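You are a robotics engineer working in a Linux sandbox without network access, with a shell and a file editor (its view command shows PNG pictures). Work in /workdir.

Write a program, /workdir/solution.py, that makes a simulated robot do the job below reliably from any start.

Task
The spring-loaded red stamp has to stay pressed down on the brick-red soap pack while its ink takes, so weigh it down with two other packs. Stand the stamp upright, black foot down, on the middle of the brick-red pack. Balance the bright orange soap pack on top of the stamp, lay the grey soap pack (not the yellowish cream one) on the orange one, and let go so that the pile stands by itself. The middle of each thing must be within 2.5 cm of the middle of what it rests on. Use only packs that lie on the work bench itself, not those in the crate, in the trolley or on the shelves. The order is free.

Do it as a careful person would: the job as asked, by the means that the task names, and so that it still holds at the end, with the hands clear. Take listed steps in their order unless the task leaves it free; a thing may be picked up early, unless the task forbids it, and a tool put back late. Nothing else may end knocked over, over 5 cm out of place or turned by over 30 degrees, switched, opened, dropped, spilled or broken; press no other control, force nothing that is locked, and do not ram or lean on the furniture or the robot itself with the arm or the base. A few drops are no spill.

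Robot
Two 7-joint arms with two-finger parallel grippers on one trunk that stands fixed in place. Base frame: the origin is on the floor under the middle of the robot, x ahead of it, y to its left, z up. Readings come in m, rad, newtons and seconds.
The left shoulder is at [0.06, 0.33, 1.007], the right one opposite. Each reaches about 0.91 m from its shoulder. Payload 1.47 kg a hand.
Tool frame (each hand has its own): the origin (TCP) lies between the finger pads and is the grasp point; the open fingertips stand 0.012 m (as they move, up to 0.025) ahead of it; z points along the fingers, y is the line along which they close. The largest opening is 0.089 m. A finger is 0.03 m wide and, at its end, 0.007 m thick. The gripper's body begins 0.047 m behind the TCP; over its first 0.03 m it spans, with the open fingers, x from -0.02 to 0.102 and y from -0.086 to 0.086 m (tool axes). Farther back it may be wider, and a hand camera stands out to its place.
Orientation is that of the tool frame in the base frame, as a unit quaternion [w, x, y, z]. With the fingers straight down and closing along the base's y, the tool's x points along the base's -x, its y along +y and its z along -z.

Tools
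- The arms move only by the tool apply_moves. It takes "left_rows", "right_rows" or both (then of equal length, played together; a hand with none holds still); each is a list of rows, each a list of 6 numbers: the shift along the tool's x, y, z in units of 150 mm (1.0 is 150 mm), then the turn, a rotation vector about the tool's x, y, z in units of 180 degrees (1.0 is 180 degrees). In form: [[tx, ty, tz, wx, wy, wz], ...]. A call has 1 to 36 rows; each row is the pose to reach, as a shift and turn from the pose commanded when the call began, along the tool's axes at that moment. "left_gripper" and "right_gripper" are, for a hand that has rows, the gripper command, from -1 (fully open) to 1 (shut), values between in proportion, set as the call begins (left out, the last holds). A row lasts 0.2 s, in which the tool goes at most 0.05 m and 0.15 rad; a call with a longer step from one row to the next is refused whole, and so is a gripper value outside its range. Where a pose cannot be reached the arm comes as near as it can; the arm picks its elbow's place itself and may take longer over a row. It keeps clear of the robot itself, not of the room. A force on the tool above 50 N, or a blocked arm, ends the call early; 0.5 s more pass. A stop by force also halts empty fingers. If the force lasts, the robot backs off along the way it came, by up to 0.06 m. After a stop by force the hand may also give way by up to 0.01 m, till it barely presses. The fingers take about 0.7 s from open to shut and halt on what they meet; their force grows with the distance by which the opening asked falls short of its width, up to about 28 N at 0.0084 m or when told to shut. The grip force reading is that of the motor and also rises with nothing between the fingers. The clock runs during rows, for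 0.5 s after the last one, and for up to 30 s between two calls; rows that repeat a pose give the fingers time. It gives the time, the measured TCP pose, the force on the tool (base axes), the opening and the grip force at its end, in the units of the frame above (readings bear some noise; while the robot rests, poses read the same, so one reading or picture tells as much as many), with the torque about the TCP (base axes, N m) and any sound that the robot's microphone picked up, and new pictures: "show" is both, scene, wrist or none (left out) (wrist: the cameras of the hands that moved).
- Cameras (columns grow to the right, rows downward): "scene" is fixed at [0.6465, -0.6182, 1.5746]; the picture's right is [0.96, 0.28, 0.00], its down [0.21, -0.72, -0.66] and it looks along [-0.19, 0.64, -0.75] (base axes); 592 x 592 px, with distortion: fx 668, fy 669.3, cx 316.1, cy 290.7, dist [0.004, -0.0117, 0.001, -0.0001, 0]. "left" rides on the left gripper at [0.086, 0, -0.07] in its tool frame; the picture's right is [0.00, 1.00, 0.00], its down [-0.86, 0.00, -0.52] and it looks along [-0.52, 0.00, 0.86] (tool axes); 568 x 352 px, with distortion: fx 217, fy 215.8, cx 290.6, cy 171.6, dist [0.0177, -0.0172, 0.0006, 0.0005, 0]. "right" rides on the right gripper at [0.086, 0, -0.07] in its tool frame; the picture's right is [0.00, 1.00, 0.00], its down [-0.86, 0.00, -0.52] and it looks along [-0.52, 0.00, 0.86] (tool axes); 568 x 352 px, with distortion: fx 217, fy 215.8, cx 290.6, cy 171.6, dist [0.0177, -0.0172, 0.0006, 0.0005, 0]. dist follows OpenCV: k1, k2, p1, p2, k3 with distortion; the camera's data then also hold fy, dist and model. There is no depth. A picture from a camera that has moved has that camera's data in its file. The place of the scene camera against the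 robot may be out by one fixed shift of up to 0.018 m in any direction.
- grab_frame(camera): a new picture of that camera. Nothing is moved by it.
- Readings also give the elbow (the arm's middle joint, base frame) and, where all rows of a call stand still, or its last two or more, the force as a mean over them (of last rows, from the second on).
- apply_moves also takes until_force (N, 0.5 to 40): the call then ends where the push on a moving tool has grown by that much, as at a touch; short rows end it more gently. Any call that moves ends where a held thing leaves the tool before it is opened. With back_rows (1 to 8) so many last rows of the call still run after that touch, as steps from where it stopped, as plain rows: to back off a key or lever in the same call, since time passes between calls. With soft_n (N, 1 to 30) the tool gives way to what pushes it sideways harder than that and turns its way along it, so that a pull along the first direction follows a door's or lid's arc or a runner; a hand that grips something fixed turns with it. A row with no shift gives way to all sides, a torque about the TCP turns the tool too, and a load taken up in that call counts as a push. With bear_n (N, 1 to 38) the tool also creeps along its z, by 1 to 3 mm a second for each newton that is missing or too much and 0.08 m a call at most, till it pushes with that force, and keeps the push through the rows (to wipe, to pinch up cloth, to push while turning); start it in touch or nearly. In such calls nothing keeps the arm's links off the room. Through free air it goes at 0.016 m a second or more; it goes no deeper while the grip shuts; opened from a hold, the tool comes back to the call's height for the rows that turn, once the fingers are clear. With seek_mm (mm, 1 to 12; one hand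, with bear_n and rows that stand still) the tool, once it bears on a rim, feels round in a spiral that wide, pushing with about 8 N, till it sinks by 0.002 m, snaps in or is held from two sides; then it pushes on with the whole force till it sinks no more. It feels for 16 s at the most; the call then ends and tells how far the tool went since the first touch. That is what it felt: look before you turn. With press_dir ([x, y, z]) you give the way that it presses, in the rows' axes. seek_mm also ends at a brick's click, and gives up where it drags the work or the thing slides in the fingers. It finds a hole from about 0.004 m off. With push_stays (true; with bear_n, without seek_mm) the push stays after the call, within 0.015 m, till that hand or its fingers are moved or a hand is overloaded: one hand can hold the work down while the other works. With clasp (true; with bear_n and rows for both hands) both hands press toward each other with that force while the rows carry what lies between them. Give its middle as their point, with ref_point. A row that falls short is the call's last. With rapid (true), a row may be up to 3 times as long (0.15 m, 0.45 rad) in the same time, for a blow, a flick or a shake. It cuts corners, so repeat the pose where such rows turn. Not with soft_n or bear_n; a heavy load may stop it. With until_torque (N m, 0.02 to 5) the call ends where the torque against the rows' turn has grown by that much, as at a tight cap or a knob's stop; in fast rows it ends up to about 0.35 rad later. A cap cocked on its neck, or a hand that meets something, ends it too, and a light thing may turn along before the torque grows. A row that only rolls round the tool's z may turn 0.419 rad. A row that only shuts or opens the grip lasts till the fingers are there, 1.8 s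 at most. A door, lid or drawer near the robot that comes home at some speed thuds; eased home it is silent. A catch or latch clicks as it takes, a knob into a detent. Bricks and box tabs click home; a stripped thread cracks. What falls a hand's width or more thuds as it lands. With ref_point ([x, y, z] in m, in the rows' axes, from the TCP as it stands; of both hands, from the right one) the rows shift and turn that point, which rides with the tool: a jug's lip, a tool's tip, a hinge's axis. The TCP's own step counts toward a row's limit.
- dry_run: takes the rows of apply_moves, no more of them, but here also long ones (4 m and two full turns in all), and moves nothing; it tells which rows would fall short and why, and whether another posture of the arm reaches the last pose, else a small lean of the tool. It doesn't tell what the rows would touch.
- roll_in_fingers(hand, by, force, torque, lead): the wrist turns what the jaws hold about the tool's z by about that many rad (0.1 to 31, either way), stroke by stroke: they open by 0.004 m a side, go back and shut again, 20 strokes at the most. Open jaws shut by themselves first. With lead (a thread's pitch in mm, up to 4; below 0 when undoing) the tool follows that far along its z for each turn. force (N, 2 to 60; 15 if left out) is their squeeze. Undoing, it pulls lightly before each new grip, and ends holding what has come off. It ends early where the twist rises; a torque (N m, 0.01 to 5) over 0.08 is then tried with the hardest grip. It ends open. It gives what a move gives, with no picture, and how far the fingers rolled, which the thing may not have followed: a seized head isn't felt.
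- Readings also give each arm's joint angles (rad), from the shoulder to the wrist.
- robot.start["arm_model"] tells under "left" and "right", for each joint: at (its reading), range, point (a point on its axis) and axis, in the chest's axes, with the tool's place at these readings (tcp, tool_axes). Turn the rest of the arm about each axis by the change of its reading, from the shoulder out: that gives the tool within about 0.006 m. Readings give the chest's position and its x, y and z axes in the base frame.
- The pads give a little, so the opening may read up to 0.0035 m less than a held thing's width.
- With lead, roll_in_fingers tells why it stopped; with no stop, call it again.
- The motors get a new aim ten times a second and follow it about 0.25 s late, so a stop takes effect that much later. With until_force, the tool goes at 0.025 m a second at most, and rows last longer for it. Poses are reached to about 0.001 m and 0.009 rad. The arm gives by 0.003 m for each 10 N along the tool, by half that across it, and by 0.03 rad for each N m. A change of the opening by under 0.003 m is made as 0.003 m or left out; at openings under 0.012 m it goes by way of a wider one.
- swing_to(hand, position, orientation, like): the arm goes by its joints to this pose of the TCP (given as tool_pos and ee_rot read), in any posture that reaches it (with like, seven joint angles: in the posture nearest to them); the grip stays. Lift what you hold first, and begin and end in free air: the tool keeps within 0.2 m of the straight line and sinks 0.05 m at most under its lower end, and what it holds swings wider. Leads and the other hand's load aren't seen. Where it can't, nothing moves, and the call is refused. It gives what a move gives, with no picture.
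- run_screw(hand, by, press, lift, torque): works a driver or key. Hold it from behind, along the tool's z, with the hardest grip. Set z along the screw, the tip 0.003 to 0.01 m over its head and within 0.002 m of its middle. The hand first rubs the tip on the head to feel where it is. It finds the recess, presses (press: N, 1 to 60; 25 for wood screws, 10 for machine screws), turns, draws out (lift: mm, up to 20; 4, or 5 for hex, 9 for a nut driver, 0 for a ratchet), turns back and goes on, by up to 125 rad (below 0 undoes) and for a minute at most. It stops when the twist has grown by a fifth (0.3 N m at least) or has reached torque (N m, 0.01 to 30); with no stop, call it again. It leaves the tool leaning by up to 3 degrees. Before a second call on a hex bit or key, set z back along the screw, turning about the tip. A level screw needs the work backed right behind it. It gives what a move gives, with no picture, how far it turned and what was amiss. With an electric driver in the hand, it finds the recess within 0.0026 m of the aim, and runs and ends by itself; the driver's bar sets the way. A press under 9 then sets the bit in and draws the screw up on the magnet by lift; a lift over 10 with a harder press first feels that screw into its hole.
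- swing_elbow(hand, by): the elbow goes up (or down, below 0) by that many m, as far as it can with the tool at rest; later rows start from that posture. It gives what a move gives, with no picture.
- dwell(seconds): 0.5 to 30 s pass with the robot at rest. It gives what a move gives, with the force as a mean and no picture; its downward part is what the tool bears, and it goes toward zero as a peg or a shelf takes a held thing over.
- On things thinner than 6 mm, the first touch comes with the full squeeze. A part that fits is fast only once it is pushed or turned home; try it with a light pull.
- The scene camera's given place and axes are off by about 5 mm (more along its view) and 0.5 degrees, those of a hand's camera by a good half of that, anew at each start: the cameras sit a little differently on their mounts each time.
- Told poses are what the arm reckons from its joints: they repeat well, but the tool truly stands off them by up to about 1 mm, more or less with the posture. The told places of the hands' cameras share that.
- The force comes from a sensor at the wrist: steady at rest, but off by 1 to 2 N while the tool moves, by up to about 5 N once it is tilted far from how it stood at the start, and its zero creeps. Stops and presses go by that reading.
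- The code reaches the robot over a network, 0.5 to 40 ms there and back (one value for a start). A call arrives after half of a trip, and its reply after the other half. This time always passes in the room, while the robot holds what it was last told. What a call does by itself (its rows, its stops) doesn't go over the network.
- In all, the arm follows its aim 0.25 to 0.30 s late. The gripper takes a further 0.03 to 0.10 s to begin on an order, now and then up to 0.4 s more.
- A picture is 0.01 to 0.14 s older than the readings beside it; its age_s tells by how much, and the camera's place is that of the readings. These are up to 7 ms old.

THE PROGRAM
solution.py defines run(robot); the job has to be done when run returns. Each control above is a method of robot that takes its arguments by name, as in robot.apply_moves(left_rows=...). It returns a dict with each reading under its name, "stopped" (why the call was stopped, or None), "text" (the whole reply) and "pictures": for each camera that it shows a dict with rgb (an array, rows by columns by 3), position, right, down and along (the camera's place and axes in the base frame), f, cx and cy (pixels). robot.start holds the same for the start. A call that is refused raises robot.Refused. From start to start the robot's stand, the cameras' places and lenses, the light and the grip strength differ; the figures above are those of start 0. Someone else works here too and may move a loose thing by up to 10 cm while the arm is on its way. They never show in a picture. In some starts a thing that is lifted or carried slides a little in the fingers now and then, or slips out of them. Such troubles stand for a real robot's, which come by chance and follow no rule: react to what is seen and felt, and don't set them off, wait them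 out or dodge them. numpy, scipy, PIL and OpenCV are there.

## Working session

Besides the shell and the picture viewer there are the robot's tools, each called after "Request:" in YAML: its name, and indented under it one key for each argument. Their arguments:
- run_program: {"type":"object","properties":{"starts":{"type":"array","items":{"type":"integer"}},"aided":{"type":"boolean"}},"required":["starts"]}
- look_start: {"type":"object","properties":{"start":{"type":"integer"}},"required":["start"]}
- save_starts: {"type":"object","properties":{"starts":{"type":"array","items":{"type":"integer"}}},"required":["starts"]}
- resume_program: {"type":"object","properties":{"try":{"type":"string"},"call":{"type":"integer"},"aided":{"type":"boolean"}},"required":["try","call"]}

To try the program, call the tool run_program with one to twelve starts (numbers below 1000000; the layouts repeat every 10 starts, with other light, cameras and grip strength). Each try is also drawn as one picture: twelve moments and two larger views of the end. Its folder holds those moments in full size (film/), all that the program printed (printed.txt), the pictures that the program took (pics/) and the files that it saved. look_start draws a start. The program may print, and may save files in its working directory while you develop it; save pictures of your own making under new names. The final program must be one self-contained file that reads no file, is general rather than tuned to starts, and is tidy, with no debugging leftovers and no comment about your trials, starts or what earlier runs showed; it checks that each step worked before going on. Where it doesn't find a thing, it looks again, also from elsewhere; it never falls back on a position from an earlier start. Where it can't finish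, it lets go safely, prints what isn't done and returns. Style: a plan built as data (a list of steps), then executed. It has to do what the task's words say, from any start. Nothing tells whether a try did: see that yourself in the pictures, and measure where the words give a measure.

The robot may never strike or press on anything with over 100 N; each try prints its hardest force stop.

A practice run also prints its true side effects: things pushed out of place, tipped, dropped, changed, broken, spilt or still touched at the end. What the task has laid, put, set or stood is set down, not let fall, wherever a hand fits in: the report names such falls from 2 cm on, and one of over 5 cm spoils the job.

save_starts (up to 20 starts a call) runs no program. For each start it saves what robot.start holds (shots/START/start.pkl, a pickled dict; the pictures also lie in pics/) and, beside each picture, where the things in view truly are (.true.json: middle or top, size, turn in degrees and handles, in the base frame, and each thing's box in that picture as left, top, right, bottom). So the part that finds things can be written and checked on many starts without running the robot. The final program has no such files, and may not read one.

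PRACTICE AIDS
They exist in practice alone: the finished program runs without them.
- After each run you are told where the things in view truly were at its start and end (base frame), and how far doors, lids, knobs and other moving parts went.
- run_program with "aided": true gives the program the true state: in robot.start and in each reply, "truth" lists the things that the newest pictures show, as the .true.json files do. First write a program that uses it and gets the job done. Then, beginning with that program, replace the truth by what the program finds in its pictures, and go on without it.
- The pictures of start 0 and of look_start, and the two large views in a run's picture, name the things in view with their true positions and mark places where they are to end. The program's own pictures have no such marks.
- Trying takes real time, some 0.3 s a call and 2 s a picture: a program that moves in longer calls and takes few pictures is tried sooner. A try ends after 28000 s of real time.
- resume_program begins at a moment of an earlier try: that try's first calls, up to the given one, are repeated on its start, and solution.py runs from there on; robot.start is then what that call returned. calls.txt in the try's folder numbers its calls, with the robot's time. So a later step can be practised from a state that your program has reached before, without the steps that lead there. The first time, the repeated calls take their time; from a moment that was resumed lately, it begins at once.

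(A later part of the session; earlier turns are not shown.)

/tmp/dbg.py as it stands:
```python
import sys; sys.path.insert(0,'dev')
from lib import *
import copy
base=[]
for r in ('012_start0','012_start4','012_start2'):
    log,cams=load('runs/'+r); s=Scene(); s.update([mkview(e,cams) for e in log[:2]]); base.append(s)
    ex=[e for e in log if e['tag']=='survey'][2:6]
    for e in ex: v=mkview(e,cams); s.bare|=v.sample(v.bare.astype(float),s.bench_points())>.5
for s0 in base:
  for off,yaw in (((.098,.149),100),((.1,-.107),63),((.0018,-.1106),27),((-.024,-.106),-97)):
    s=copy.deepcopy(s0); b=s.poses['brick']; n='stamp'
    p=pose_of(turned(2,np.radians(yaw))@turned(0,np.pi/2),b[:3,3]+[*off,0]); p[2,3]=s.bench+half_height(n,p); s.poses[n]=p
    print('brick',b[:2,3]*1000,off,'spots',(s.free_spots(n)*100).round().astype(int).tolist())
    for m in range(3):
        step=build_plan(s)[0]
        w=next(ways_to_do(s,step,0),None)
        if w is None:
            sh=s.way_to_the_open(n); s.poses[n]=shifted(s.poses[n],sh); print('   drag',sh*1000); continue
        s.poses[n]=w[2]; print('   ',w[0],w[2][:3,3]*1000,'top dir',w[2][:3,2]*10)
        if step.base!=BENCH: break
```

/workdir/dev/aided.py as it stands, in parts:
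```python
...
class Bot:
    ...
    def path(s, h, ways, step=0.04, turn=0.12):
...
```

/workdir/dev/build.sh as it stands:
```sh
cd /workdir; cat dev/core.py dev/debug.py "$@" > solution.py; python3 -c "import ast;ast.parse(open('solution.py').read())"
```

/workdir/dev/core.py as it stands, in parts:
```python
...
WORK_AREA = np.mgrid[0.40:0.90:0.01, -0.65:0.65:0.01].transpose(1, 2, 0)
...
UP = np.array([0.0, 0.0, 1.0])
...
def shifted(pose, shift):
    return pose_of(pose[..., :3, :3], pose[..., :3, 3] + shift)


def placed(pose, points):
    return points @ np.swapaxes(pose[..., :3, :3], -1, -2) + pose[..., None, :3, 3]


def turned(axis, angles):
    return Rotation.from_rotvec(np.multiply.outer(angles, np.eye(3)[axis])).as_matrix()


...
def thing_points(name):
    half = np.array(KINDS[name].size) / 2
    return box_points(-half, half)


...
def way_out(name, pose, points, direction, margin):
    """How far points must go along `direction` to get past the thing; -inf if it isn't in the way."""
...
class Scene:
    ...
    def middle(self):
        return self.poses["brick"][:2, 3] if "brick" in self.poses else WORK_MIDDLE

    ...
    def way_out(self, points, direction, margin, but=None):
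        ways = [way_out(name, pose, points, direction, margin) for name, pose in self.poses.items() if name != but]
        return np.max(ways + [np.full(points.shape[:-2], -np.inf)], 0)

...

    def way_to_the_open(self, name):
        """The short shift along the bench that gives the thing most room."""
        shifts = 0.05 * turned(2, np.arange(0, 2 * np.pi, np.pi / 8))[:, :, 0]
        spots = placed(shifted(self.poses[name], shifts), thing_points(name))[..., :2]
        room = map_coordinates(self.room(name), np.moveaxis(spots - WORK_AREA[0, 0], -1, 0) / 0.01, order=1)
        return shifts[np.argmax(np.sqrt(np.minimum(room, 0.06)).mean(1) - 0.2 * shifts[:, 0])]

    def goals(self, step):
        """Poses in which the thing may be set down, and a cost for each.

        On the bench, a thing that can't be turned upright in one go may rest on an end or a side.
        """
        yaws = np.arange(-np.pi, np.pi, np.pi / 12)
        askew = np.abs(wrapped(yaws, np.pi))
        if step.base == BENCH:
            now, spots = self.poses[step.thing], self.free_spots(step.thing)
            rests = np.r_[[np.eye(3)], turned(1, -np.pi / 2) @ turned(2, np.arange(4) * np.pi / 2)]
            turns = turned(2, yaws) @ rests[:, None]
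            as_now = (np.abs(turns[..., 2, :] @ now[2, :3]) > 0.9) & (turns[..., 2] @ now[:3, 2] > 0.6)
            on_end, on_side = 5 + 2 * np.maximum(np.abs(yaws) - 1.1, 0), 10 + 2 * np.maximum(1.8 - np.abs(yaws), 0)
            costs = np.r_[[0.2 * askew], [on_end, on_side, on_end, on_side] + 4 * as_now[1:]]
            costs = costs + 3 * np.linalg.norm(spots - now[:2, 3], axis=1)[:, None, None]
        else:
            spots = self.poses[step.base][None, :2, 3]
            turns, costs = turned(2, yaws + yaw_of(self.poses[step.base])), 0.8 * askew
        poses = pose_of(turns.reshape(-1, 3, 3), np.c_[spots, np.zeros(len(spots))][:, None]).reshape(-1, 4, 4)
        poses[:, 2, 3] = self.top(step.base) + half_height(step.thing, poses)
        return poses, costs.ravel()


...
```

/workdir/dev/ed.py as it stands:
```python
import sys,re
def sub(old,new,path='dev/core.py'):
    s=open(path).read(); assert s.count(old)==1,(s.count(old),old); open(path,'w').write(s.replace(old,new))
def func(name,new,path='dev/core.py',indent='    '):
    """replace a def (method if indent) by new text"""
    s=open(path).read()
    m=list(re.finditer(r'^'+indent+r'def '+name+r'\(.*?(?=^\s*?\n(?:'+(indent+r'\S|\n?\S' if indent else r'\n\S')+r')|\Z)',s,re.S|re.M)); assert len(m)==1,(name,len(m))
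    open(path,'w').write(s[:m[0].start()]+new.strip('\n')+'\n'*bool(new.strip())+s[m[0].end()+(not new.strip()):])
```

```bash
cd /workdir && python3 - <<'E'
import sys; sys.path.insert(0,'dev')
from ed import *
func("way_to_the_open",'''
    def way_to_the_open(self, name):
        """The first stretch of the straight way along the bench that leads the thing to most room."""
        lengths = np.arange(0.02, 0.19, 0.02)[:, None]
        shifts = lengths[..., None] * turned(2, np.arange(0, 2 * np.pi, np.pi / 8))[:, :, 0]
        points = placed(shifted(self.poses[name], shifts), thing_points(name))
        room = map_coordinates(self.room(name), np.moveaxis(points[..., :2] - WORK_AREA[0, 0], -1, 0) / 0.01, order=1)
        ease = np.sqrt(np.minimum(room, 0.07)).mean(2)
        blocked = (self.way_out(points, UP, 0.0, name) > 0) | (shifts[..., 0] < 0) & (points[..., 0].mean(2) < self.front)
        blocked |= ease < np.maximum.accumulate(ease) - 0.04
        merit = ease - 0.15 * lengths - np.cumsum(blocked, 0)
        stretch, direction = np.unravel_index(np.argmax(merit), merit.shape)
        return shifts[min(stretch, 3), direction]
''')
sub("""            costs = costs + 3 * np.linalg.norm(spots - now[:2, 3], axis=1)[:, None, None]
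""","""            behind_pile = np.maximum(spots[:, 0] - self.middle()[0] - 0.03, 0)
            costs = costs + (3 * np.linalg.norm(spots - now[:2, 3], axis=1) + 20 * behind_pile)[:, None, None]
""")
E
export OMP_NUM_THREADS=1 OPENBLAS_NUM_THREADS=1; python3 /tmp/dbg.py | cut -c1-60| head -30; (python3 dev/simplan.py 1 150 > /tmp/a1 &  python3 dev/simplan.py 2 150 > /tmp/a2; wait); cat /tmp/a1 /tmp/a2
```

```text
brick [621.6 -99. ] (0.098, 0.149) spots [[73, 6], [61, 35],
    left [610. 350. 869.] top dir [ 7.1 -7.1  0. ]
    left [610. 350. 889.] top dir [ 0.  0. 10.]
    left [621.6 -99.  945.8] top dir [ 0.  0. 10.]
brick [621.6 -99. ] (0.1, -0.107) spots [[61, -44], [61, -52
   drag [80.  0.  0.]
    right [ 610. -440.  869.] top dir [8.7 5.  0. ]
    right [ 610. -440.  889.] top dir [ 0.  0. 10.]
brick [621.6 -99. ] (0.0018, -0.1106) spots [[61, -44], [61,
   drag [80.  0.  0.]
   drag [80.  0.  0.]
    right [ 610. -440.  869.] top dir [10.  0.  0.]
brick [621.6 -99. ] (-0.024, -0.106) spots [[61, -44], [61, 
   drag [80.  0.  0.]
   drag [80.  0.  0.]
    right [ 610. -440.  869.] top dir [2.6 9.7 0. ]
brick [573.   -0.7] (0.098, 0.149) spots [[68, 16], [56, 44]
    left [560.  440.  868.7] top dir [ 7.1 -7.1  0. ]
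    left [560.  440.  888.7] top dir [ 0.  0. 10.]
    left [573.   -0.7 944.3] top dir [ 0.  0. 10.]
brick [573.   -0.7] (0.1, -0.107) spots [[56, -34], [56, -42
   drag [80.  0.  0.]
    right [ 560.  -340.   868.7] top dir [8.7 5.  0. ]
    right [ 560.  -340.   888.7] top dir [ 0.  0. 10.]
brick [573.   -0.7] (0.0018, -0.1106) spots [[56, -34], [56,
   drag [80.  0.  0.]
   drag [80.  0.  0.]
    right [ 560.  -340.   868.7] top dir [10.  0.  0.]
brick [573.   -0.7] (-0.024, -0.106) spots [[56, -34], [56, 
   drag [80.  0.  0.]
stamp side [ 73.1 -99.5] -76 drag r(14,14>-105,14 lv17 d9 up1) r(75,-7>90,83 lv8 d9 up2) rP(0,21>2,21 lv0 d16 up2) 0.6s
stamp end [-33.2 -89.5] 12 drag drag r(12,21>-120,21 lv17 d27 up0) r(60,69>0,-21 lv3 d27 up2) rP(-0,21>-0,21 lv0 d16 up2) 0.9s
stamp side [ 43.2 -99.1] -64 drag r(26,14>-105,14 lv17 d9 up1) r(75,-7>90,83 lv8 d9 up2) rP(-0,21>-0,21 lv0 d16 up2) 0.7s
stamp side [   1.8 -110.6] 27 drag drag r(-63,21>0,21 lv17 d0 up1) r(-0,-14>90,76 lv8 d9 up2) rP(0,21>2,21 lv0 d16 up2) 0.8s
stamp side [  99.9 -106.6] 63 drag r(-27,21>30,21 lv17 d0 up1) r(30,-14>90,76 lv8 d8 up2) rP(-0,21>-0,21 lv0 d16 up2) 0.5s
('grey', np.str_('end')) Counter({3: 9, 2: 6})
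('grey', np.str_('flat')) Counter({1: 13, 2: 3})
('grey', np.str_('side')) Counter({3: 10, 4: 6})
('orange', np.str_('end')) Counter({3: 10, 2: 3})
('orange', np.str_('flat')) Counter({1: 12, 2: 1})
('orange', np.str_('side')) Counter({3: 24, 4: 3})
('stamp', np.str_('down')) Counter({3: 10})
('stamp', np.str_('end')) Counter({2: 5, 5: 1})
('stamp', np.str_('flat')) Counter({1: 12})
('stamp', np.str_('side')) Counter({2: 15, 4: 3, 3: 3, 5: 1})
stamp side [ -24.1 -105.9] -97 drag drag r(173,-14>90,76 lv8 d8 up2) rP(-0,21>-0,21 lv0 d16 up2) 1.1s
stamp down [59.1 80.5] 18 drag l(18,76>15,-14 lv22 d16 up0) l(15,69>0,-21 lv3 d27 up2) lP(0,21>-0,21 lv0 d16 up2) 1.1s
stamp end [79.8 90.4] -51 drag l(-51,21>120,21 lv17 d27 up0) l(-60,69>-0,-21 lv3 d27 up2) lP(0,21>-0,21 lv0 d16 up2) 0.5s
stamp side [  28.1 -110.2] 87 drag r(-3,14>-60,14 lv17 d8 up1) r(-60,-14>90,76 lv8 d9 up2) rP(0,21>2,21 lv0 d16 up2) 0.6s
stamp side [ 105.8 -132.4] 52 drag r(-38,21>30,21 lv17 d0 up1) r(30,-14>90,76 lv8 d8 up2) rP(0,21>2,21 lv0 d16 up2) 0.7s
('grey', np.str_('end')) Counter({3: 15, 2: 7})
('grey', np.str_('flat')) Counter({1: 9, 2: 2})
('grey', np.str_('side')) Counter({3: 16, 4: 4})
('orange', np.str_('end')) Counter({2: 7, 3: 7})
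('orange', np.str_('flat')) Counter({1: 7, 2: 1})
('orange', np.str_('side')) Counter({3: 28})
('stamp', np.str_('down')) Counter({3: 11, 4: 1})
('stamp', np.str_('end')) Counter({2: 5, 3: 1, 4: 1})
('stamp', np.str_('flat')) Counter({1: 5})
('stamp', np.str_('side')) Counter({2: 17, 3: 3, 4: 3})
```

```bash
cd /workdir && cp dev/core.py dev/core_v3.py && bash dev/build.sh
```

```text
(no output)
```

Request:
run_program:
  starts: [1,3,6,7]
  aided: true

```text
start 1: the program ran to its end; ended at 293 s after 209 calls; force stops 0; side effects: none; picture: runs/013_start1/film.png
truly, at the start (base frame, m): self-inking stamp middle [0.55, 0.17, 0.894], turned 90.0 degrees; turmeric soap pack middle [0.57, 0.0, 0.878], turned 90.0 degrees; sticky herbal soap pack middle [0.57, -0.2, 0.878], turned 90.0 degrees; dusty rose soap pack middle [0.59, 0.3, 0.879], turned 90.0 degrees; stamp's sprung foot middle [0.55, 0.17, 0.869], slid to -0.0 (shut 0.0, open 0.012)
truly, at the end (base frame, m): self-inking stamp middle [0.571, 0.001, 0.938], turned 0.0 degrees; turmeric soap pack middle [0.57, 0.0, 0.878], turned 90.0 degrees; sticky herbal soap pack middle [0.57, 0.001, 0.998], turned 91.0 degrees; dusty rose soap pack middle [0.569, 0.002, 1.055], turned 91.0 degrees; stamp's sprung foot middle [0.571, 0.001, 0.925], slid to 0.012 (shut 0.0, open 0.012)
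truly, parts that move: stamp's sprung foot slides from 0 (shut) to 12 (open) mm: -0 at the start, -0 to 12 on the way, 12 at the end
Setback: stopped in row 5 (left hand): the held thing left the tool; the commanded pose is now the measured one.
Setback: stopped in row 8 (left hand): the held thing left the tool; the commanded pose is now the measured one.
The pile stands.

start 3: the program ran to its end; ended at 218 s after 162 calls; force stops 0; side effects: none; picture: runs/013_start3/film.png
truly, at the start (base frame, m): self-inking stamp middle [0.6, 0.07, 0.894], turned 90.0 degrees; turmeric soap pack middle [0.62, -0.1, 0.878], turned 90.0 degrees; sticky herbal soap pack middle [0.62, -0.3, 0.878], turned 90.0 degrees; dusty rose soap pack middle [0.64, 0.2, 0.879], turned 90.0 degrees; stamp's sprung foot middle [0.6, 0.07, 0.869], slid to -0.0 (shut 0.0, open 0.012)
truly, at the end (base frame, m): self-inking stamp middle [0.62, -0.101, 0.938], turned 0.0 degrees; turmeric soap pack middle [0.62, -0.1, 0.878], turned 90.0 degrees; sticky herbal soap pack middle [0.62, -0.102, 0.998], turned 91.0 degrees; dusty rose soap pack middle [0.619, -0.103, 1.055], turned 75.0 degrees; stamp's sprung foot middle [0.62, -0.101, 0.925], slid to 0.012 (shut 0.0, open 0.012)
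truly, parts that move: stamp's sprung foot slides from 0 (shut) to 12 (open) mm: -0 at the start, -0 to 12 on the way, 12 at the end
Setback: the orange pack has moved.
The pile stands.

start 6: the program ran to its end; ended at 179 s after 136 calls; force stops 0; side effects: none; picture: runs/013_start6/film.png
truly, at the start (base frame, m): self-inking stamp middle [0.6, 0.07, 0.894], turned 90.0 degrees; turmeric soap pack middle [0.62, -0.1, 0.878], turned 90.0 degrees; sticky herbal soap pack middle [0.62, -0.3, 0.878], turned 90.0 degrees; dusty rose soap pack middle [0.64, 0.2, 0.879], turned 90.0 degrees; stamp's sprung foot middle [0.6, 0.07, 0.869], slid to -0.0 (shut 0.0, open 0.012)
truly, at the end (base frame, m): self-inking stamp middle [0.621, -0.099, 0.938], turned 0.0 degrees; turmeric soap pack middle [0.62, -0.1, 0.878], turned 90.0 degrees; sticky herbal soap pack middle [0.62, -0.098, 0.998], turned 90.0 degrees; dusty rose soap pack middle [0.618, -0.097, 1.055], turned 75.0 degrees; stamp's sprung foot middle [0.621, -0.099, 0.925], slid to 0.012 (shut 0.0, open 0.012)
truly, parts that move: stamp's sprung foot slides from 0 (shut) to 12 (open) mm: -0 at the start, -0 to 12 on the way, 12 at the end
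The pile stands.

start 7: the program ran to its end; ended at 185 s after 141 calls; force stops 0; side effects: none; picture: runs/013_start7/film.png
truly, at the start (base frame, m): self-inking stamp middle [0.55, 0.17, 0.894], turned 90.0 degrees; turmeric soap pack middle [0.57, 0.0, 0.878], turned 90.0 degrees; sticky herbal soap pack middle [0.57, -0.2, 0.878], turned 90.0 degrees; dusty rose soap pack middle [0.59, 0.3, 0.879], turned 90.0 degrees; stamp's sprung foot middle [0.55, 0.17, 0.869], slid to -0.0 (shut 0.0, open 0.012)
truly, at the end (base frame, m): self-inking stamp middle [0.57, 0.0, 0.938], turned 0.0 degrees; turmeric soap pack middle [0.57, 0.0, 0.878], turned 90.0 degrees; sticky herbal soap pack middle [0.57, -0.001, 0.998], turned 90.0 degrees; dusty rose soap pack middle [0.568, -0.001, 1.055], turned 90.0 degrees; stamp's sprung foot middle [0.57, 0.0, 0.925], slid to 0.012 (shut 0.0, open 0.012)
truly, parts that move: stamp's sprung foot slides from 0 (shut) to 12 (open) mm: -0 at the start, -0 to 12 on the way, 12 at the end
The pile stands.
```

```bash
cd /workdir && cut -c1-190 runs/013_start1/trace.txt; cat runs/013_start1/printed.txt | tail -5
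```

```text
[6 14s] survey 2 2.2s bench 0.8496359265309086 brick d[ 3.   0.8 -0.4] yaw 1 tilt 0/0 | orange d[ 4.5  0.3 -0.3] yaw 2 tilt 0/0 | grey d[ 0.7  3.  -0. ] yaw -1 tilt 0/0 | stamp d[0.2 1.1 2.2
[6 14s] >>> Setting the stamp on the brick-red pack.
[8 18s] choose 0.1s Step(thing='stamp', base='brick') ('right', array([90.9,  0. , 20.6]), array([37. , 57. , 16.2]))
[10 21s]  follow inspect brick d[ 1.1  0.1 -0.4] yaw 0 tilt 0/0
[12 23s]  follow pick/inspect stamp d[0.5 0.1 2.2] yaw 0 tilt 0/0
[17 31s]  follow pick stamp d[-0.   3.   2.2] yaw -0 tilt 0/0
[22 38s]  load pick 0.2s slide [-2.5 -0.   3.9] -0 stamp d[ 0.3  1.6 -1.1] yaw 0 tilt 0/0 w 0.036
[26 42s]  load put 0.5s slide [-3.  -0.   3.9] -0 stamp d[ 0.1  0.9 -1.8] yaw 0 tilt 1/0 w 0.036
[29 48s]  load put/line_up 0.4s slide [-4.  -0.   5.4] 1 stamp d[-0.2 -0.2 -0.8] yaw 0 tilt 2/3 w 0.036
[30 48s]    track put/line_up/check_base brick 3.9 6
[32 50s]  load put/line_up 0.4s slide [-4.4 -0.   5.5] 1 stamp d[ 0.5  0.  -1. ] yaw 0 tilt 0/1 w 0.036
[33 50s]    track put/line_up/check_base brick 2.0 5
[38 57s]  touched 0.7 [0.2, 1.1, 1.6] [ 0.5  0.1 19.1]
[39 57s]  load put 0.5s slide [-3.1 -0.   4.7] 2 stamp d[ 0.7 -0.3 -0.6] yaw 0 tilt 0/1 w 0.036
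[47 69s] survey 2 1.9s bench 0.8496359265309086 brick d[ 3.9  0.3 -0.9] yaw 0 tilt 0/0 | orange d[ 4.9  0.7 -0.1] yaw 2 tilt 0/0 | grey d[ 1.3  2.7 -1.7] yaw -2 tilt 0/0 | stamp d[ 0.4  0.3 
[47 69s] >>> Setting the orange pack on the stamp.
[49 73s] choose 0.0s Step(thing='orange', base='stamp') ('right', array([ 2.1,  0. , 20.6]), array([76. , 88.8, 24.3]))
[51 76s]  follow inspect stamp d[ 0.7 -0.2 -0.1] yaw 1 tilt 0/0
[54 79s]    track pick/inspect/follow orange 4.1 2
[56 80s]  follow pick/inspect orange d[ 1.4  0.1 -0.1] yaw 0 tilt 0/0
[61 84s]  follow pick orange d[ 1.5 -0.4 -0.1] yaw 0 tilt 0/0
[66 91s]  load pick 0.1s slide [-1.3 -0.   1.7] 0 orange d[ 1.1  0.3 -2.2] yaw 0 tilt 0/0 w 0.076
[70 96s]  load put 1.2s slide [-6.7  0.  14.4] 4 orange d[ 1.2  0.2 -2.2] yaw 0 tilt 4/3 w 0.076
[73 101s]  load put/line_up 1.2s slide [-6.4  0.  14.4] 4 orange d[ 1.8  0.3 -2.3] yaw -0 tilt 0/0 w 0.076
[74 101s]    track put/line_up/check_base brick 1.3 3
[76 104s]  load put/line_up 0.8s slide [-6.5  0.  14.5] 4 orange d[ 0.9 -0.3 -2.1] yaw -0 tilt 0/0 w 0.076
[77 104s]    track put/line_up/check_base brick 1.5 4
[88 116s]  touched 5.0 [-0.1, 0.8, -1.0] [ 0.7  0.  16.8]
[89 116s]  load put 1.2s slide [-6.5  0.  14.3] 4 orange d[ 1.7  0.2 -1.8] yaw -0 tilt 0/1 w 0.076
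[96 129s] survey 2 2.5s bench 0.8496359265309086 brick d[ 3.6  1.  -0.4] yaw 1 tilt 0/0 | orange d[2.7 0.4 1.7] yaw -1 tilt 0/0 | grey d[0.5 1.8 0.2] yaw -1 tilt 0/0 | stamp d[2.6 0.  4.7] y
[96 129s] >>> Setting the grey pack on the orange pack.
[98 133s] choose 0.1s Step(thing='grey', base='orange') ('left', array([-0.9, -0. , 20.6]), array([72. , 88.8, 25.7]))
[100 136s]  follow inspect orange d[-0.4 -0.3  1.7] yaw 0 tilt 0/0
[103 140s]  follow pick/inspect grey d[-2.8  0.5  0.2] yaw 0 tilt 0/0
[108 144s]  follow pick grey d[0.1 0.  0.2] yaw 0 tilt 0/0
[113 152s]  load pick 0.2s slide [-0.9 -0.   4.6] -0 grey d[ 1.6  0.  -3.9] yaw 1 tilt 0/0 w 0.0724
[116 156s]   stopped put/rise stopped in row 5 (left hand): the held thing left the tool; the commanded pose is now the measured one
[116 156s] >>> Setback: stopped in row 5 (left hand): the held thing left the tool; the commanded pose is now the measured one.
[122 165s] survey 2 2.3s bench 0.8496359265309086 brick d[ 5.  -0.1 -0.6] yaw 1 tilt 0/0 | orange d[2.7 0.7 1.5] yaw -0 tilt 0/0 | grey d[1.2 2.4 0.2] yaw -1 tilt 0/0 | stamp d[ 4.  -1.1  4.
[128 179s] survey 4 4.3s bench 0.8496359265309086 brick d[ 2.3 -2.8  0.1] yaw 1 tilt 0/0 | orange d[ 1.4  0.  -0.9] yaw -0 tilt 0/0 | grey d[ 1.5  2.1 -0.8] yaw 1 tilt 0/0 | stamp d[ 1.3 -3.
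[128 179s] >>> Setting the grey pack on the orange pack.
[130 186s] choose 0.0s Step(thing='grey', base='orange') ('left', array([ 1. , -0. , 20.6]), array([72. , 88.8, 25.7]))
[132 188s]  follow inspect orange d[ 0.5 -0.4 -0.9] yaw 0 tilt 0/0
[135 192s]    track pick/inspect/follow grey 4.5 0
[137 194s]  follow pick/inspect grey d[-3.2  0.2 -0.8] yaw 1 tilt 0/0
[142 198s]  follow pick grey d[-0.1 -0.  -0.8] yaw 1 tilt 0/0
[147 205s]  load pick 0.1s slide [-0.1  0.   4. ] -0 grey d[ 1.4  0.5 -3.6] yaw 1 tilt 0/0 w 0.0724
[151 209s]  load put 0.6s slide [0.8 0.  3.9] 2 grey d[ 1.7 -0.1 -3.6] yaw 0 tilt 2/1 w 0.0724
[153 214s]   stopped put/travel stopped in row 8 (left hand): the held thing left the tool; the commanded pose is now the measured one
[153 214s] >>> Setback: stopped in row 8 (left hand): the held thing left the tool; the commanded pose is now the measured one.
[159 223s] survey 2 2.3s bench 0.8496359265309086 brick d[ 3.8  1.9 -0.1] yaw 1 tilt 0/0 | orange d[1.9 0.5 1.1] yaw 0 tilt 0/0 | grey d[3.3 1.  2.5] yaw -0 tilt 0/0 | stamp d[2.8 0.9 4.5] y
[165 237s] survey 4 4.6s bench 0.8496359265309086 brick d[ 2.2 -3.1  0.3] yaw 1 tilt 0/0 | orange d[ 1.5  0.5 -0.2] yaw 0 tilt 0/0 | grey d[ 2.7  1.2 -1.4] yaw 1 tilt 0/0 | stamp d[ 1.2 -4.1
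[165 237s] >>> Setting the grey pack on the orange pack.
[167 244s] choose 0.0s Step(thing='grey', base='orange') ('left', array([ 0.7, -0. , 20.6]), array([72. , 88.8, 25.7]))
[169 246s]  follow inspect orange d[ 0.5  0.2 -0.2] yaw 0 tilt 0/0
[172 249s]    track pick/inspect/follow grey 5.8 1
[174 250s]  follow pick/inspect grey d[-2.4  1.3 -1.4] yaw 0 tilt 0/0
[180 256s]  follow pick grey d[ 0.5 -0.2 -1.4] yaw 1 tilt 0/0
[185 263s]  load pick 0.2s slide [0.7 0.  2.3] -0 grey d[ 1.5  0.2 -2.3] yaw 0 tilt 0/0 w 0.0724
[189 268s]  load put 0.9s slide [ 1.5 -0.   2. ] 1 grey d[ 2.   0.  -2.8] yaw 0 tilt 1/0 w 0.0724
[192 272s]  load put/line_up 0.8s slide [ 0.7 -0.   1.7] 0 grey d[ 0.8 -0.3 -2. ] yaw 0 tilt 1/1 w 0.0724
[193 272s]    track put/line_up/check_base brick 4.4 3
[195 274s]  load put/line_up 0.7s slide [ 0.8 -0.   1.8] 0 grey d[ 0.9  0.1 -2.4] yaw 0 tilt 0/1 w 0.0724
[196 274s]    track put/line_up/check_base brick 4.8 2
[198 279s]   TRUE stamp [0.571, 0.001, 0.942] -> [0.571, 0.001, 0.938] 0.0 0
[198 279s]   TRUE orange [0.57, 0.001, 1.002] -> [0.57, 0.001, 0.998] 91.0 0
[201 282s]  touched 4.8 [1.6, -0.1, 2.1] [ 1.2  0.  20.6]
[202 282s]  load put 0.6s slide [ 0.7 -0.   2.3] 0 grey d[ 1.8 -0.3 -2. ] yaw 0 tilt 0/0 w 0.0721
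[209 293s] survey 2 1.7s bench 0.8496359265309086 brick d[ 4.7  0.2 -1.9] yaw 1 tilt 0/0 | orange d[2.6 0.3 1.5] yaw 0 tilt 0/0 | grey d[6.3 1.3 1.7] yaw -2 tilt 0/0 | stamp d[ 3.7 -0.8  5.8
[209 293s] >>> The pile stands.
[209 293s] END {'stamp': ([0.571, 0.001, 0.938], 0), 'brick': ([0.57, 0.0, 0.878], 0), 'orange': ([0.57, 0.001, 0.998], 0), 'grey': ([0.569, 0.002, 1.055], 0)}
Setback: stopped in row 5 (left hand): the held thing left the tool; the commanded pose is now the measured one.
Setback: stopped in row 8 (left hand): the held thing left the tool; the commanded pose is now the measured one.
The pile stands.
```

View /workdir/runs/013_start1/film.png

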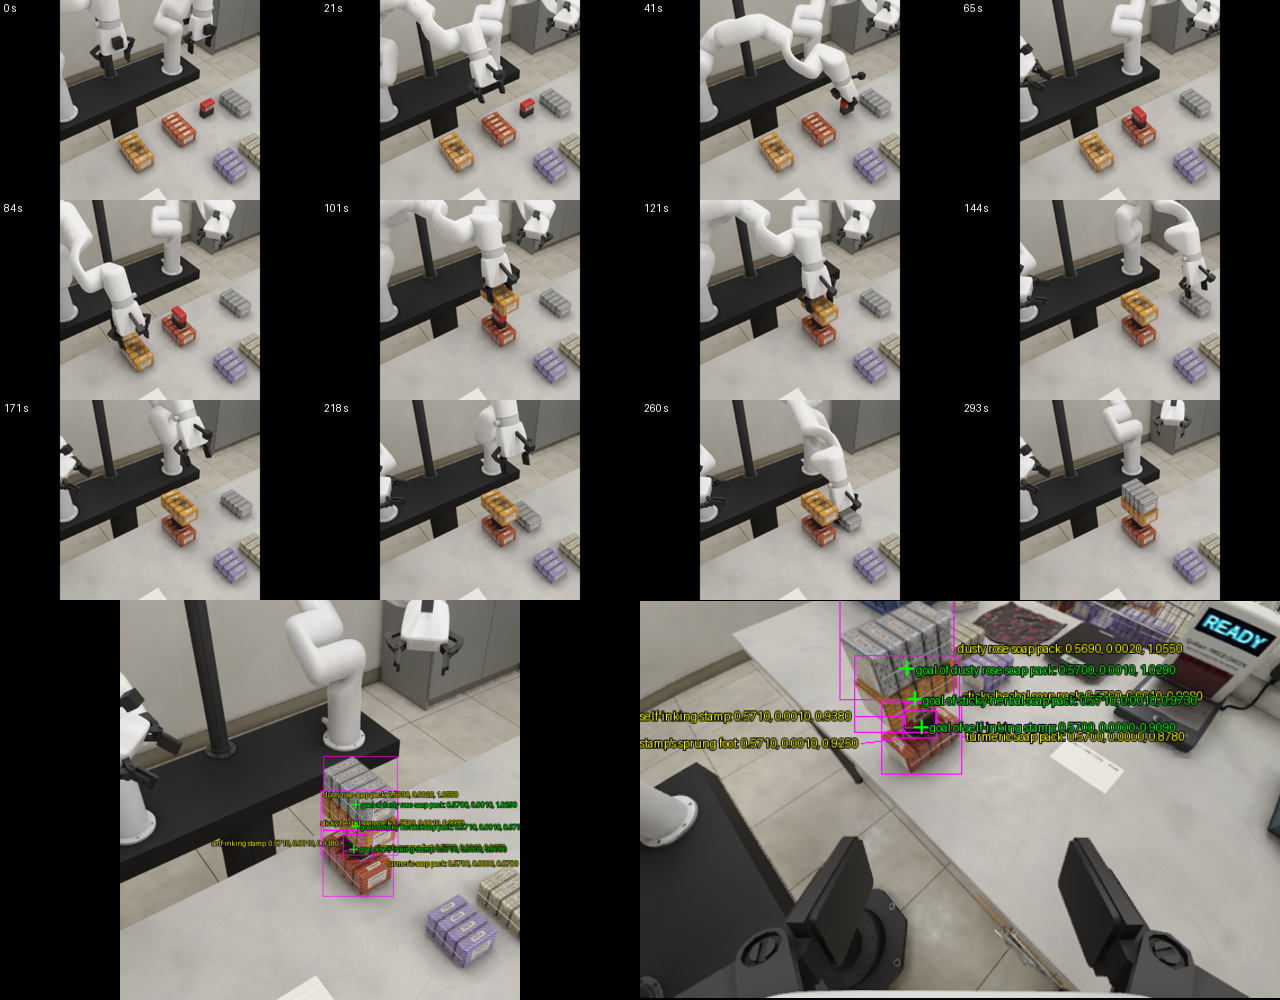

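Request:
resume_program:
  try: "008_start1"
  call: 71
  aided: true

```text
start 1: the program ran to its end; ended at 542 s after 278 calls; force stops 0; side effects: none; picture: runs/014_start1/film.png
truly, at the start (base frame, m): self-inking stamp middle [0.55, 0.17, 0.894], turned 90.0 degrees; turmeric soap pack middle [0.57, 0.0, 0.878], turned 90.0 degrees; sticky herbal soap pack middle [0.57, -0.2, 0.878], turned 90.0 degrees; dusty rose soap pack middle [0.59, 0.3, 0.879], turned 90.0 degrees; stamp's sprung foot middle [0.55, 0.17, 0.869], slid to -0.0 (shut 0.0, open 0.012)
truly, at the end (base frame, m): self-inking stamp middle [0.571, 0.003, 0.938], turned -1.0 degrees; turmeric soap pack middle [0.571, 0.003, 0.878], turned 89.0 degrees; sticky herbal soap pack middle [0.572, 0.003, 0.998], turned -91.0 degrees; dusty rose soap pack middle [0.571, 0.004, 1.055], turned 89.0 degrees; stamp's sprung foot middle [0.571, 0.003, 0.925], slid to 0.012 (shut 0.0, open 0.012)
truly, parts that move: stamp's sprung foot slides from 0 (shut) to 12 (open) mm: -0 at the start, -0 to 12 on the way, 12 at the end; scan key slides from 0 (shut) to 2 (open) mm: -0 at the start, -0 to -0 on the way, -0 at the end; kitchen scale tare button slides from 0 (shut) to 2 (open) mm: -0 at the start, -0 to -0 on the way, -0 at the end; top pedestal drawer slides from 0 (shut) to 455 (open) mm: 0 at the start, 0 to 0 on the way, 0 at the end
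Setback: the orange pack isn't standing on the stamp.
Setback: the orange pack has moved.
Setback: no way to set the grey pack down as it is held.
The pile stands.
```

```bash
cd /workdir && grep -v "check_base" runs/014_start1/trace.txt | cut -c1-260
```

```text
[4 104s] survey 2 2.4s bench 0.8570724229747909 brick d[2.3 1.2 2.8] yaw 2 tilt 0/0 | orange d[4.6 1.8 1.4] yaw -9 tilt 0/90 | grey d[ 1.5  2.6 -1.7] yaw 0 tilt 0/0 | stamp d[1.2 2.6 0.1] yaw -1 tilt 0/0   strays []
[4 104s] >>> Setting the orange pack on the stamp.
[4 104s] choose 0.1s Step(thing='orange', base='stamp') None
[7 111s]    track drag/inspect/follow orange 7.0 2
[9 113s]  follow drag/inspect orange d[1.9 7.8 1.4] yaw -11 tilt 0/90
[13 120s]   stopped drag stopped in row 7 (right hand): the force on the tool changed by as much as was asked; the commanded pose now lies on the row's line, as far along as the tool got
[15 125s]   TRUE orange [0.572, -0.085, 0.888] -> [0.603, -0.154, 0.888] -97.0 90
[16 126s] dragged orange
[21 133s] survey 2 2.5s bench 0.8570724229747909 brick d[ 3.4 -0.9  0. ] yaw -0 tilt 0/0 | orange d[ 2.2  0.6 -3. ] yaw -87 tilt 90/90 | grey d[ 1.1  2.5 -1. ] yaw -2 tilt 0/0 | stamp d[0.7 1.2 0.1] yaw -0 tilt 0/0   strays ['orange']
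[27 147s] survey 4 3.8s bench 0.8570724229747909 brick d[ 1.4 -0.4 -0.2] yaw 1 tilt 0/0 | orange d[ 1.5  0.2 -2.1] yaw -85 tilt 90/90 | grey d[ 1.9  2.2 -2.2] yaw -0 tilt 0/0 | stamp d[ 1.4  1.4 -1.1] yaw 1 tilt 0/0   strays ['orange']
[27 147s] >>> Setback: the orange pack isn't standing on the stamp.
[29 147s] survey 2 1.9s bench 0.8570724229747909 brick d[ 4.3 -0.8 -0.9] yaw 0 tilt 0/0 | orange d[ 3.7 -2.6 -2.3] yaw -84 tilt 0/90 | grey d[ 1.1  2.2 -0.8] yaw -2 tilt 0/0 | stamp d[ 0.8  1.2 -0.3] yaw 1 tilt 0/0   strays []
[35 164s] survey 4 3.3s bench 0.8570724229747909 brick d[ 1.5 -0.9  1.2] yaw 0 tilt 0/0 | orange d[ 1.2  0.  -2.7] yaw -85 tilt 90/90 | grey d[ 2.1  2.1 -2.4] yaw -0 tilt 0/0 | stamp d[ 1.4  1.3 -1.4] yaw 1 tilt 0/0   strays ['orange']
[35 164s] >>> Setting the orange pack on the bench.
[37 170s] choose 0.2s Step(thing='orange', base='bench') ('right', array([-5.2, -0. , -6.9]), array([57. , 77. , 32.9]))
[39 172s]  follow pick/inspect orange d[ 0.3 -0.3 -2.7] yaw -86 tilt 90/90
[44 177s]  follow pick orange d[-2.  -0.1 -2.7] yaw -86 tilt 90/90
[49 186s]  load pick 0.2s slide [ 0.9 -0.  -1.9] -0 orange d[-0.8 -0.2 -0.7] yaw -1 tilt 90/90 w 0.0576
[53 191s]  load put 1.2s slide [ 0.7  0.  -2. ] -0 orange d[-1.4  0.4 -0.6] yaw -24 tilt 90/90 w 0.0576
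[53 191s]  aim [ 570.  -190.   929.6] up [1. 0. 0.] [30.   0.  83.4]
[57 200s]  load put/line_up 1.1s slide [ 1.8 -0.  -1.3] 1 orange d[ 1.4  0.7 -0.5] yaw -89 tilt 90/90 w 0.0571
[59 203s]  load put/line_up 1.3s slide [ 1.7  0.  -1.9] 1 orange d[-0.1  0.4 -0.2] yaw 84 tilt 90/90 w 0.0571
[64 211s]  touched 5.1 [3.1, 0.9, 0.3] [29.8  0.3 82.4]
[65 211s]  load put 1.1s slide [ 1.3  0.  -1.5] 1 orange d[ 0.4  1.1 -0.5] yaw -21 tilt 90/90 w 0.0571
[73 226s] survey 2 2.2s bench 0.8570724229747909 brick d[ 3.9 -0.1 -1.2] yaw 0 tilt 0/0 | orange d[ 0.7  1.8 -0.2] yaw 1 tilt 90/90 | grey d[ 1.2  2.8 -1.1] yaw -3 tilt 0/0 | stamp d[ 0.9  1.6 -0.1] yaw 0 tilt 0/0   strays ['orange']
[79 240s] survey 4 3.4s bench 0.8570724229747909 brick d[ 1.8 -0.9 -0.2] yaw 0 tilt 0/0 | orange d[1.1 0.3 0.5] yaw -1 tilt 90/90 | grey d[ 1.9  1.6 -2.3] yaw -1 tilt 0/0 | stamp d[ 1.6  0.4 -0.9] yaw 1 tilt 0/0   strays ['orange']
[81 245s] choose 0.3s Step(thing='orange', base='bench') ('right', array([-61.2,  -0. ,  75.6]), array([76. , 88.8, 63.9]))
[83 248s]  follow pick/inspect orange d[ 0.3 -0.3  0.5] yaw -1 tilt 90/90
[88 254s]  follow pick orange d[-0.8  0.2  0.5] yaw -0 tilt 90/90
[93 264s]  load pick 0.1s slide [-0.   0.   1.4] 0 orange d[ 0.4 -0.8 -0.2] yaw 44 tilt 90/90 w 0.076
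[97 269s]  load put 1.8s slide [-20.1  -0.   13.3] 1 orange d[ 1.2 -1.3 -1.2] yaw 21 tilt 91/90 w 0.076
[97 269s]  aim [ 570.  -200.   885.1] up [0. 0. 1.] [  0.    0.  -14.9]
[102 280s]  load put/line_up 1.2s slide [-20.   -0.   13.6] 0 orange d[-1.6  0.1 -2.2] yaw -0 tilt 1/179 w 0.076
[104 283s]  load put/line_up 1.6s slide [-20.1  -0.   13.6] 0 orange d[-1.4  0.3 -2.1] yaw -1 tilt 0/180 w 0.076
[109 292s]  touched -2.3 [0.1, -1.1, 1.3] [  0.3   0.4 -14.4]
[110 292s]  load put 1.5s slide [-20.4  -0.   13.6] 1 orange d[-1.5  0.2 -2. ] yaw -1 tilt 1/180 w 0.076
[117 305s] survey 2 2.4s bench 0.8570724229747909 brick d[ 3.   0.2 -1.7] yaw -1 tilt 0/0 | orange d[ 4.4  0.5 -0.8] yaw 0 tilt 0/180 | grey d[ 1.1  2.8 -1.2] yaw -2 tilt 0/0 | stamp d[ 1.2  1.6 -0.3] yaw 1 tilt 0/0   strays []
[123 319s] survey 4 4.1s bench 0.8570724229747909 brick d[ 1.4 -0.1 -0.2] yaw 0 tilt 0/0 | orange d[ 1.7 -0.7 -1.5] yaw -1 tilt 0/180 | grey d[ 1.8  1.9 -2.1] yaw -0 tilt 0/0 | stamp d[ 1.5  1.1 -0.8] yaw 1 tilt 0/0   strays []
[123 319s] >>> Setting the orange pack on the stamp.
[125 324s] choose 0.0s Step(thing='orange', base='stamp') ('right', array([ 0.5, -0. ,  0. ]), array([76. , 88.8, 24.3]))
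[127 327s]  follow inspect stamp d[ 0.4  0.2 -0.8] yaw -1 tilt 0/0
[130 330s]  follow pick/inspect orange d[ 0.4 -0.1 -1.5] yaw -1 tilt 0/180
[133 335s]   TRUE orange [0.572, -0.201, 0.878] -> [0.566, -0.269, 0.878] -89.0 180
[135 335s]    track pick/follow orange 70.1 1
[135 335s] >>> Setback: the orange pack has moved.
[140 342s] survey 2 1.8s bench 0.8570724229747909 brick d[ 3.9 -0.7 -1.8] yaw 0 tilt 0/0 | orange d[ 3.9 -1.1 -0.7] yaw 1 tilt 0/180 | grey d[ 0.4  2.7 -0.5] yaw -2 tilt 0/0 | stamp d[ 1.4  1.5 -0.2] yaw -3 tilt 0/0   strays []
[146 355s] survey 4 3.3s bench 0.8570724229747909 brick d[ 1.6 -0.9  0.4] yaw -0 tilt 0/0 | orange d[ 2.3 -0.8 -1.1] yaw -1 tilt 0/180 | grey d[ 1.7  1.8 -2.2] yaw -1 tilt 0/0 | stamp d[ 1.4  0.9 -1.2] yaw 1 tilt 0/0   strays []
[146 355s] >>> Setting the orange pack on the stamp.
[148 360s] choose 0.0s Step(thing='orange', base='stamp') ('right', array([ 0.3, -0. , -0. ]), array([76. , 88.8, 24.3]))
[150 363s]  follow inspect stamp d[ 1.   0.3 -1.2] yaw -1 tilt 0/0
[153 366s]  follow pick/inspect orange d[ 1.1 -1.3 -1.1] yaw -1 tilt 0/180
[158 371s]  follow pick orange d[ 0.5 -0.9 -1.1] yaw -1 tilt 0/180
[163 379s]  load pick 0.2s slide [ 0.1 -0.   0.7] -0 orange d[ 0.   0.3 -1.6] yaw -1 tilt 0/180 w 0.0763
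[167 383s]  load put 1.7s slide [-0.4  0.   0.7] 0 orange d[-0.4 -0.4 -2. ] yaw -1 tilt 0/180 w 0.0763
[170 389s]  load put/line_up 1.8s slide [-0.  -0.   0.3] 0 orange d[-0.3 -0.5 -1.6] yaw -0 tilt 0/180 w 0.0763
[173 392s]  load put/line_up 2.1s slide [-0.1 -0.   0.7] 0 orange d[ 0.1 -0.6 -1.5] yaw -0 tilt 0/180 w 0.0763
[189 409s]  touched 5.2 [0.3, -0.2, -0.1] [-1.5 -0.1 -0.1]
[190 409s]  load put 1.7s slide [ 0.2 -0.   0.4] -0 orange d[ 0.2  0.1 -1.2] yaw -0 tilt 1/180 w 0.076
[197 422s] survey 2 2.7s bench 0.8570724229747909 brick d[ 3.3 -0.2 -0.6] yaw 0 tilt 0/0 | orange d[2.8 0.9 1.3] yaw -2 tilt 0/180 | grey d[ 1.   2.7 -0.8] yaw -2 tilt 0/0 | stamp d[ 3.3 -0.2  4.4] yaw 0 tilt 0/0   strays []
[197 422s] >>> Setting the grey pack on the orange pack.
[199 426s] choose 0.0s Step(thing='grey', base='orange') ('left', array([-2.3, -0. ,  6.9]), array([72. , 88.8, 25.7]))
[201 429s]  follow inspect orange d[0.1 0.  1.3] yaw -0 tilt 0/180
[204 433s]  follow pick/inspect grey d[-2.3  0.5 -0.8] yaw 0 tilt 0/0
[209 438s]  follow pick grey d[ 0.5 -0.4 -0.8] yaw 0 tilt 0/0
[214 445s]  load pick 0.2s slide [-1.6 -0.   1.7] 0 grey d[-0.6 -0.2 -3.7] yaw 0 tilt 0/0 w 0.0721
[218 450s]  load put 1.4s slide [-1.9  0.   0.8] -1 grey d[-0.7 -0.5 -2.8] yaw 0 tilt 1/0 w 0.0721
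[221 455s]  load put/line_up 1.0s slide [-2.3  0.   7.2] 1 grey d[-0.5  0.  -3.4] yaw -0 tilt 2/2 w 0.0721
[222 455s] >>> Setback: no way to set the grey pack down as it is held.
[224 457s]  load let_go/put 1.4s slide [-2.9  0.   6.4] -0 grey d[-1.3  0.1 -2.7] yaw -0 tilt 1/2 w 0.0721
[224 457s]  aim [570.  200.  886.6] up [0. 0. 1.] [0.  0.  7.2]
[225 461s]   stopped let_go/put/travel stopped in row 7 (left hand): the held thing left the tool; the commanded pose is now the measured one
[231 471s] survey 2 2.6s bench 0.8570724229747909 brick d[ 3.7  0.4 -1.6] yaw 0 tilt 0/0 | orange d[2.5 1.1 1.3] yaw -2 tilt 0/180 | grey d[ 5.3  2.1 -0.4] yaw -4 tilt 0/0 | stamp d[3.7 0.4 3.8] yaw 0 tilt 0/0   strays []
[237 485s] survey 4 4.7s bench 0.8570724229747909 brick d[ 2.4 -2.5 -0.8] yaw -1 tilt 0/0 | orange d[ 1.9  0.3 -0.9] yaw -0 tilt 0/180 | grey d[ 1.7  1.9 -2.6] yaw -1 tilt 0/0 | stamp d[ 2.4 -2.5  3.1] yaw -1 tilt 0/0   strays []
[237 485s] >>> Setting the grey pack on the orange pack.
[239 492s] choose 0.1s Step(thing='grey', base='orange') ('left', array([-0.7, -0. , 20.6]), array([72. , 88.8, 14.2]))
[241 494s]  follow inspect orange d[ 0.7  0.4 -0.9] yaw -0 tilt 0/180
[244 498s]  follow pick/inspect grey d[-1.9  0.4 -2.6] yaw 0 tilt 0/0
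[249 502s]  follow pick grey d[ 0.7 -0.6 -2.6] yaw 1 tilt 0/0
[254 509s]  load pick 0.2s slide [0.1 0.  0.2] 0 grey d[ 0.9 -0.5 -3.3] yaw 0 tilt 0/0 w 0.0721
[258 514s]  load put 0.9s slide [ 0.7 -0.  -0.4] -0 grey d[ 1.3 -0.3 -2.4] yaw 0 tilt 0/0 w 0.0721
[261 519s]  load put/line_up 0.9s slide [ 0.4 -0.   0.3] 0 grey d[ 1.3  0.2 -1.8] yaw -0 tilt 0/0 w 0.0721
[264 522s]  load put/line_up 0.7s slide [ 0.3 -0.   0.4] 0 grey d[ 1.5  0.4 -2.4] yaw 0 tilt 0/0 w 0.0721
[267 526s]   TRUE stamp [0.571, 0.003, 0.942] -> [0.571, 0.003, 0.938] -1.0 0
[267 526s]   TRUE orange [0.572, 0.003, 1.002] -> [0.573, 0.003, 0.998] -91.0 180
[270 529s]  touched 4.9 [1.5, 1.6, 1.2] [-1.   0.1 20.9]
[271 529s]  load put 0.7s slide [ 0.6 -0.   0.1] 1 grey d[ 1.9 -0.3 -1.8] yaw -0 tilt 1/0 w 0.0721
[278 542s] survey 2 1.9s bench 0.8570724229747909 brick d[ 4.5  0.4 -1.6] yaw 1 tilt 0/0 | orange d[ 3.2 -0.4  1.7] yaw -1 tilt 0/180 | grey d[5.9 1.5 0.9] yaw -1 tilt 0/0 | stamp d[4.5 0.4 6. ] yaw 1 tilt 0/0   strays []
[278 542s] >>> The pile stands.
[278 542s] END {'stamp': ([0.571, 0.003, 0.938], 0), 'brick': ([0.571, 0.003, 0.878], 0), 'orange': ([0.572, 0.003, 0.998], 180), 'grey': ([0.571, 0.004, 1.055], 0)}
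```

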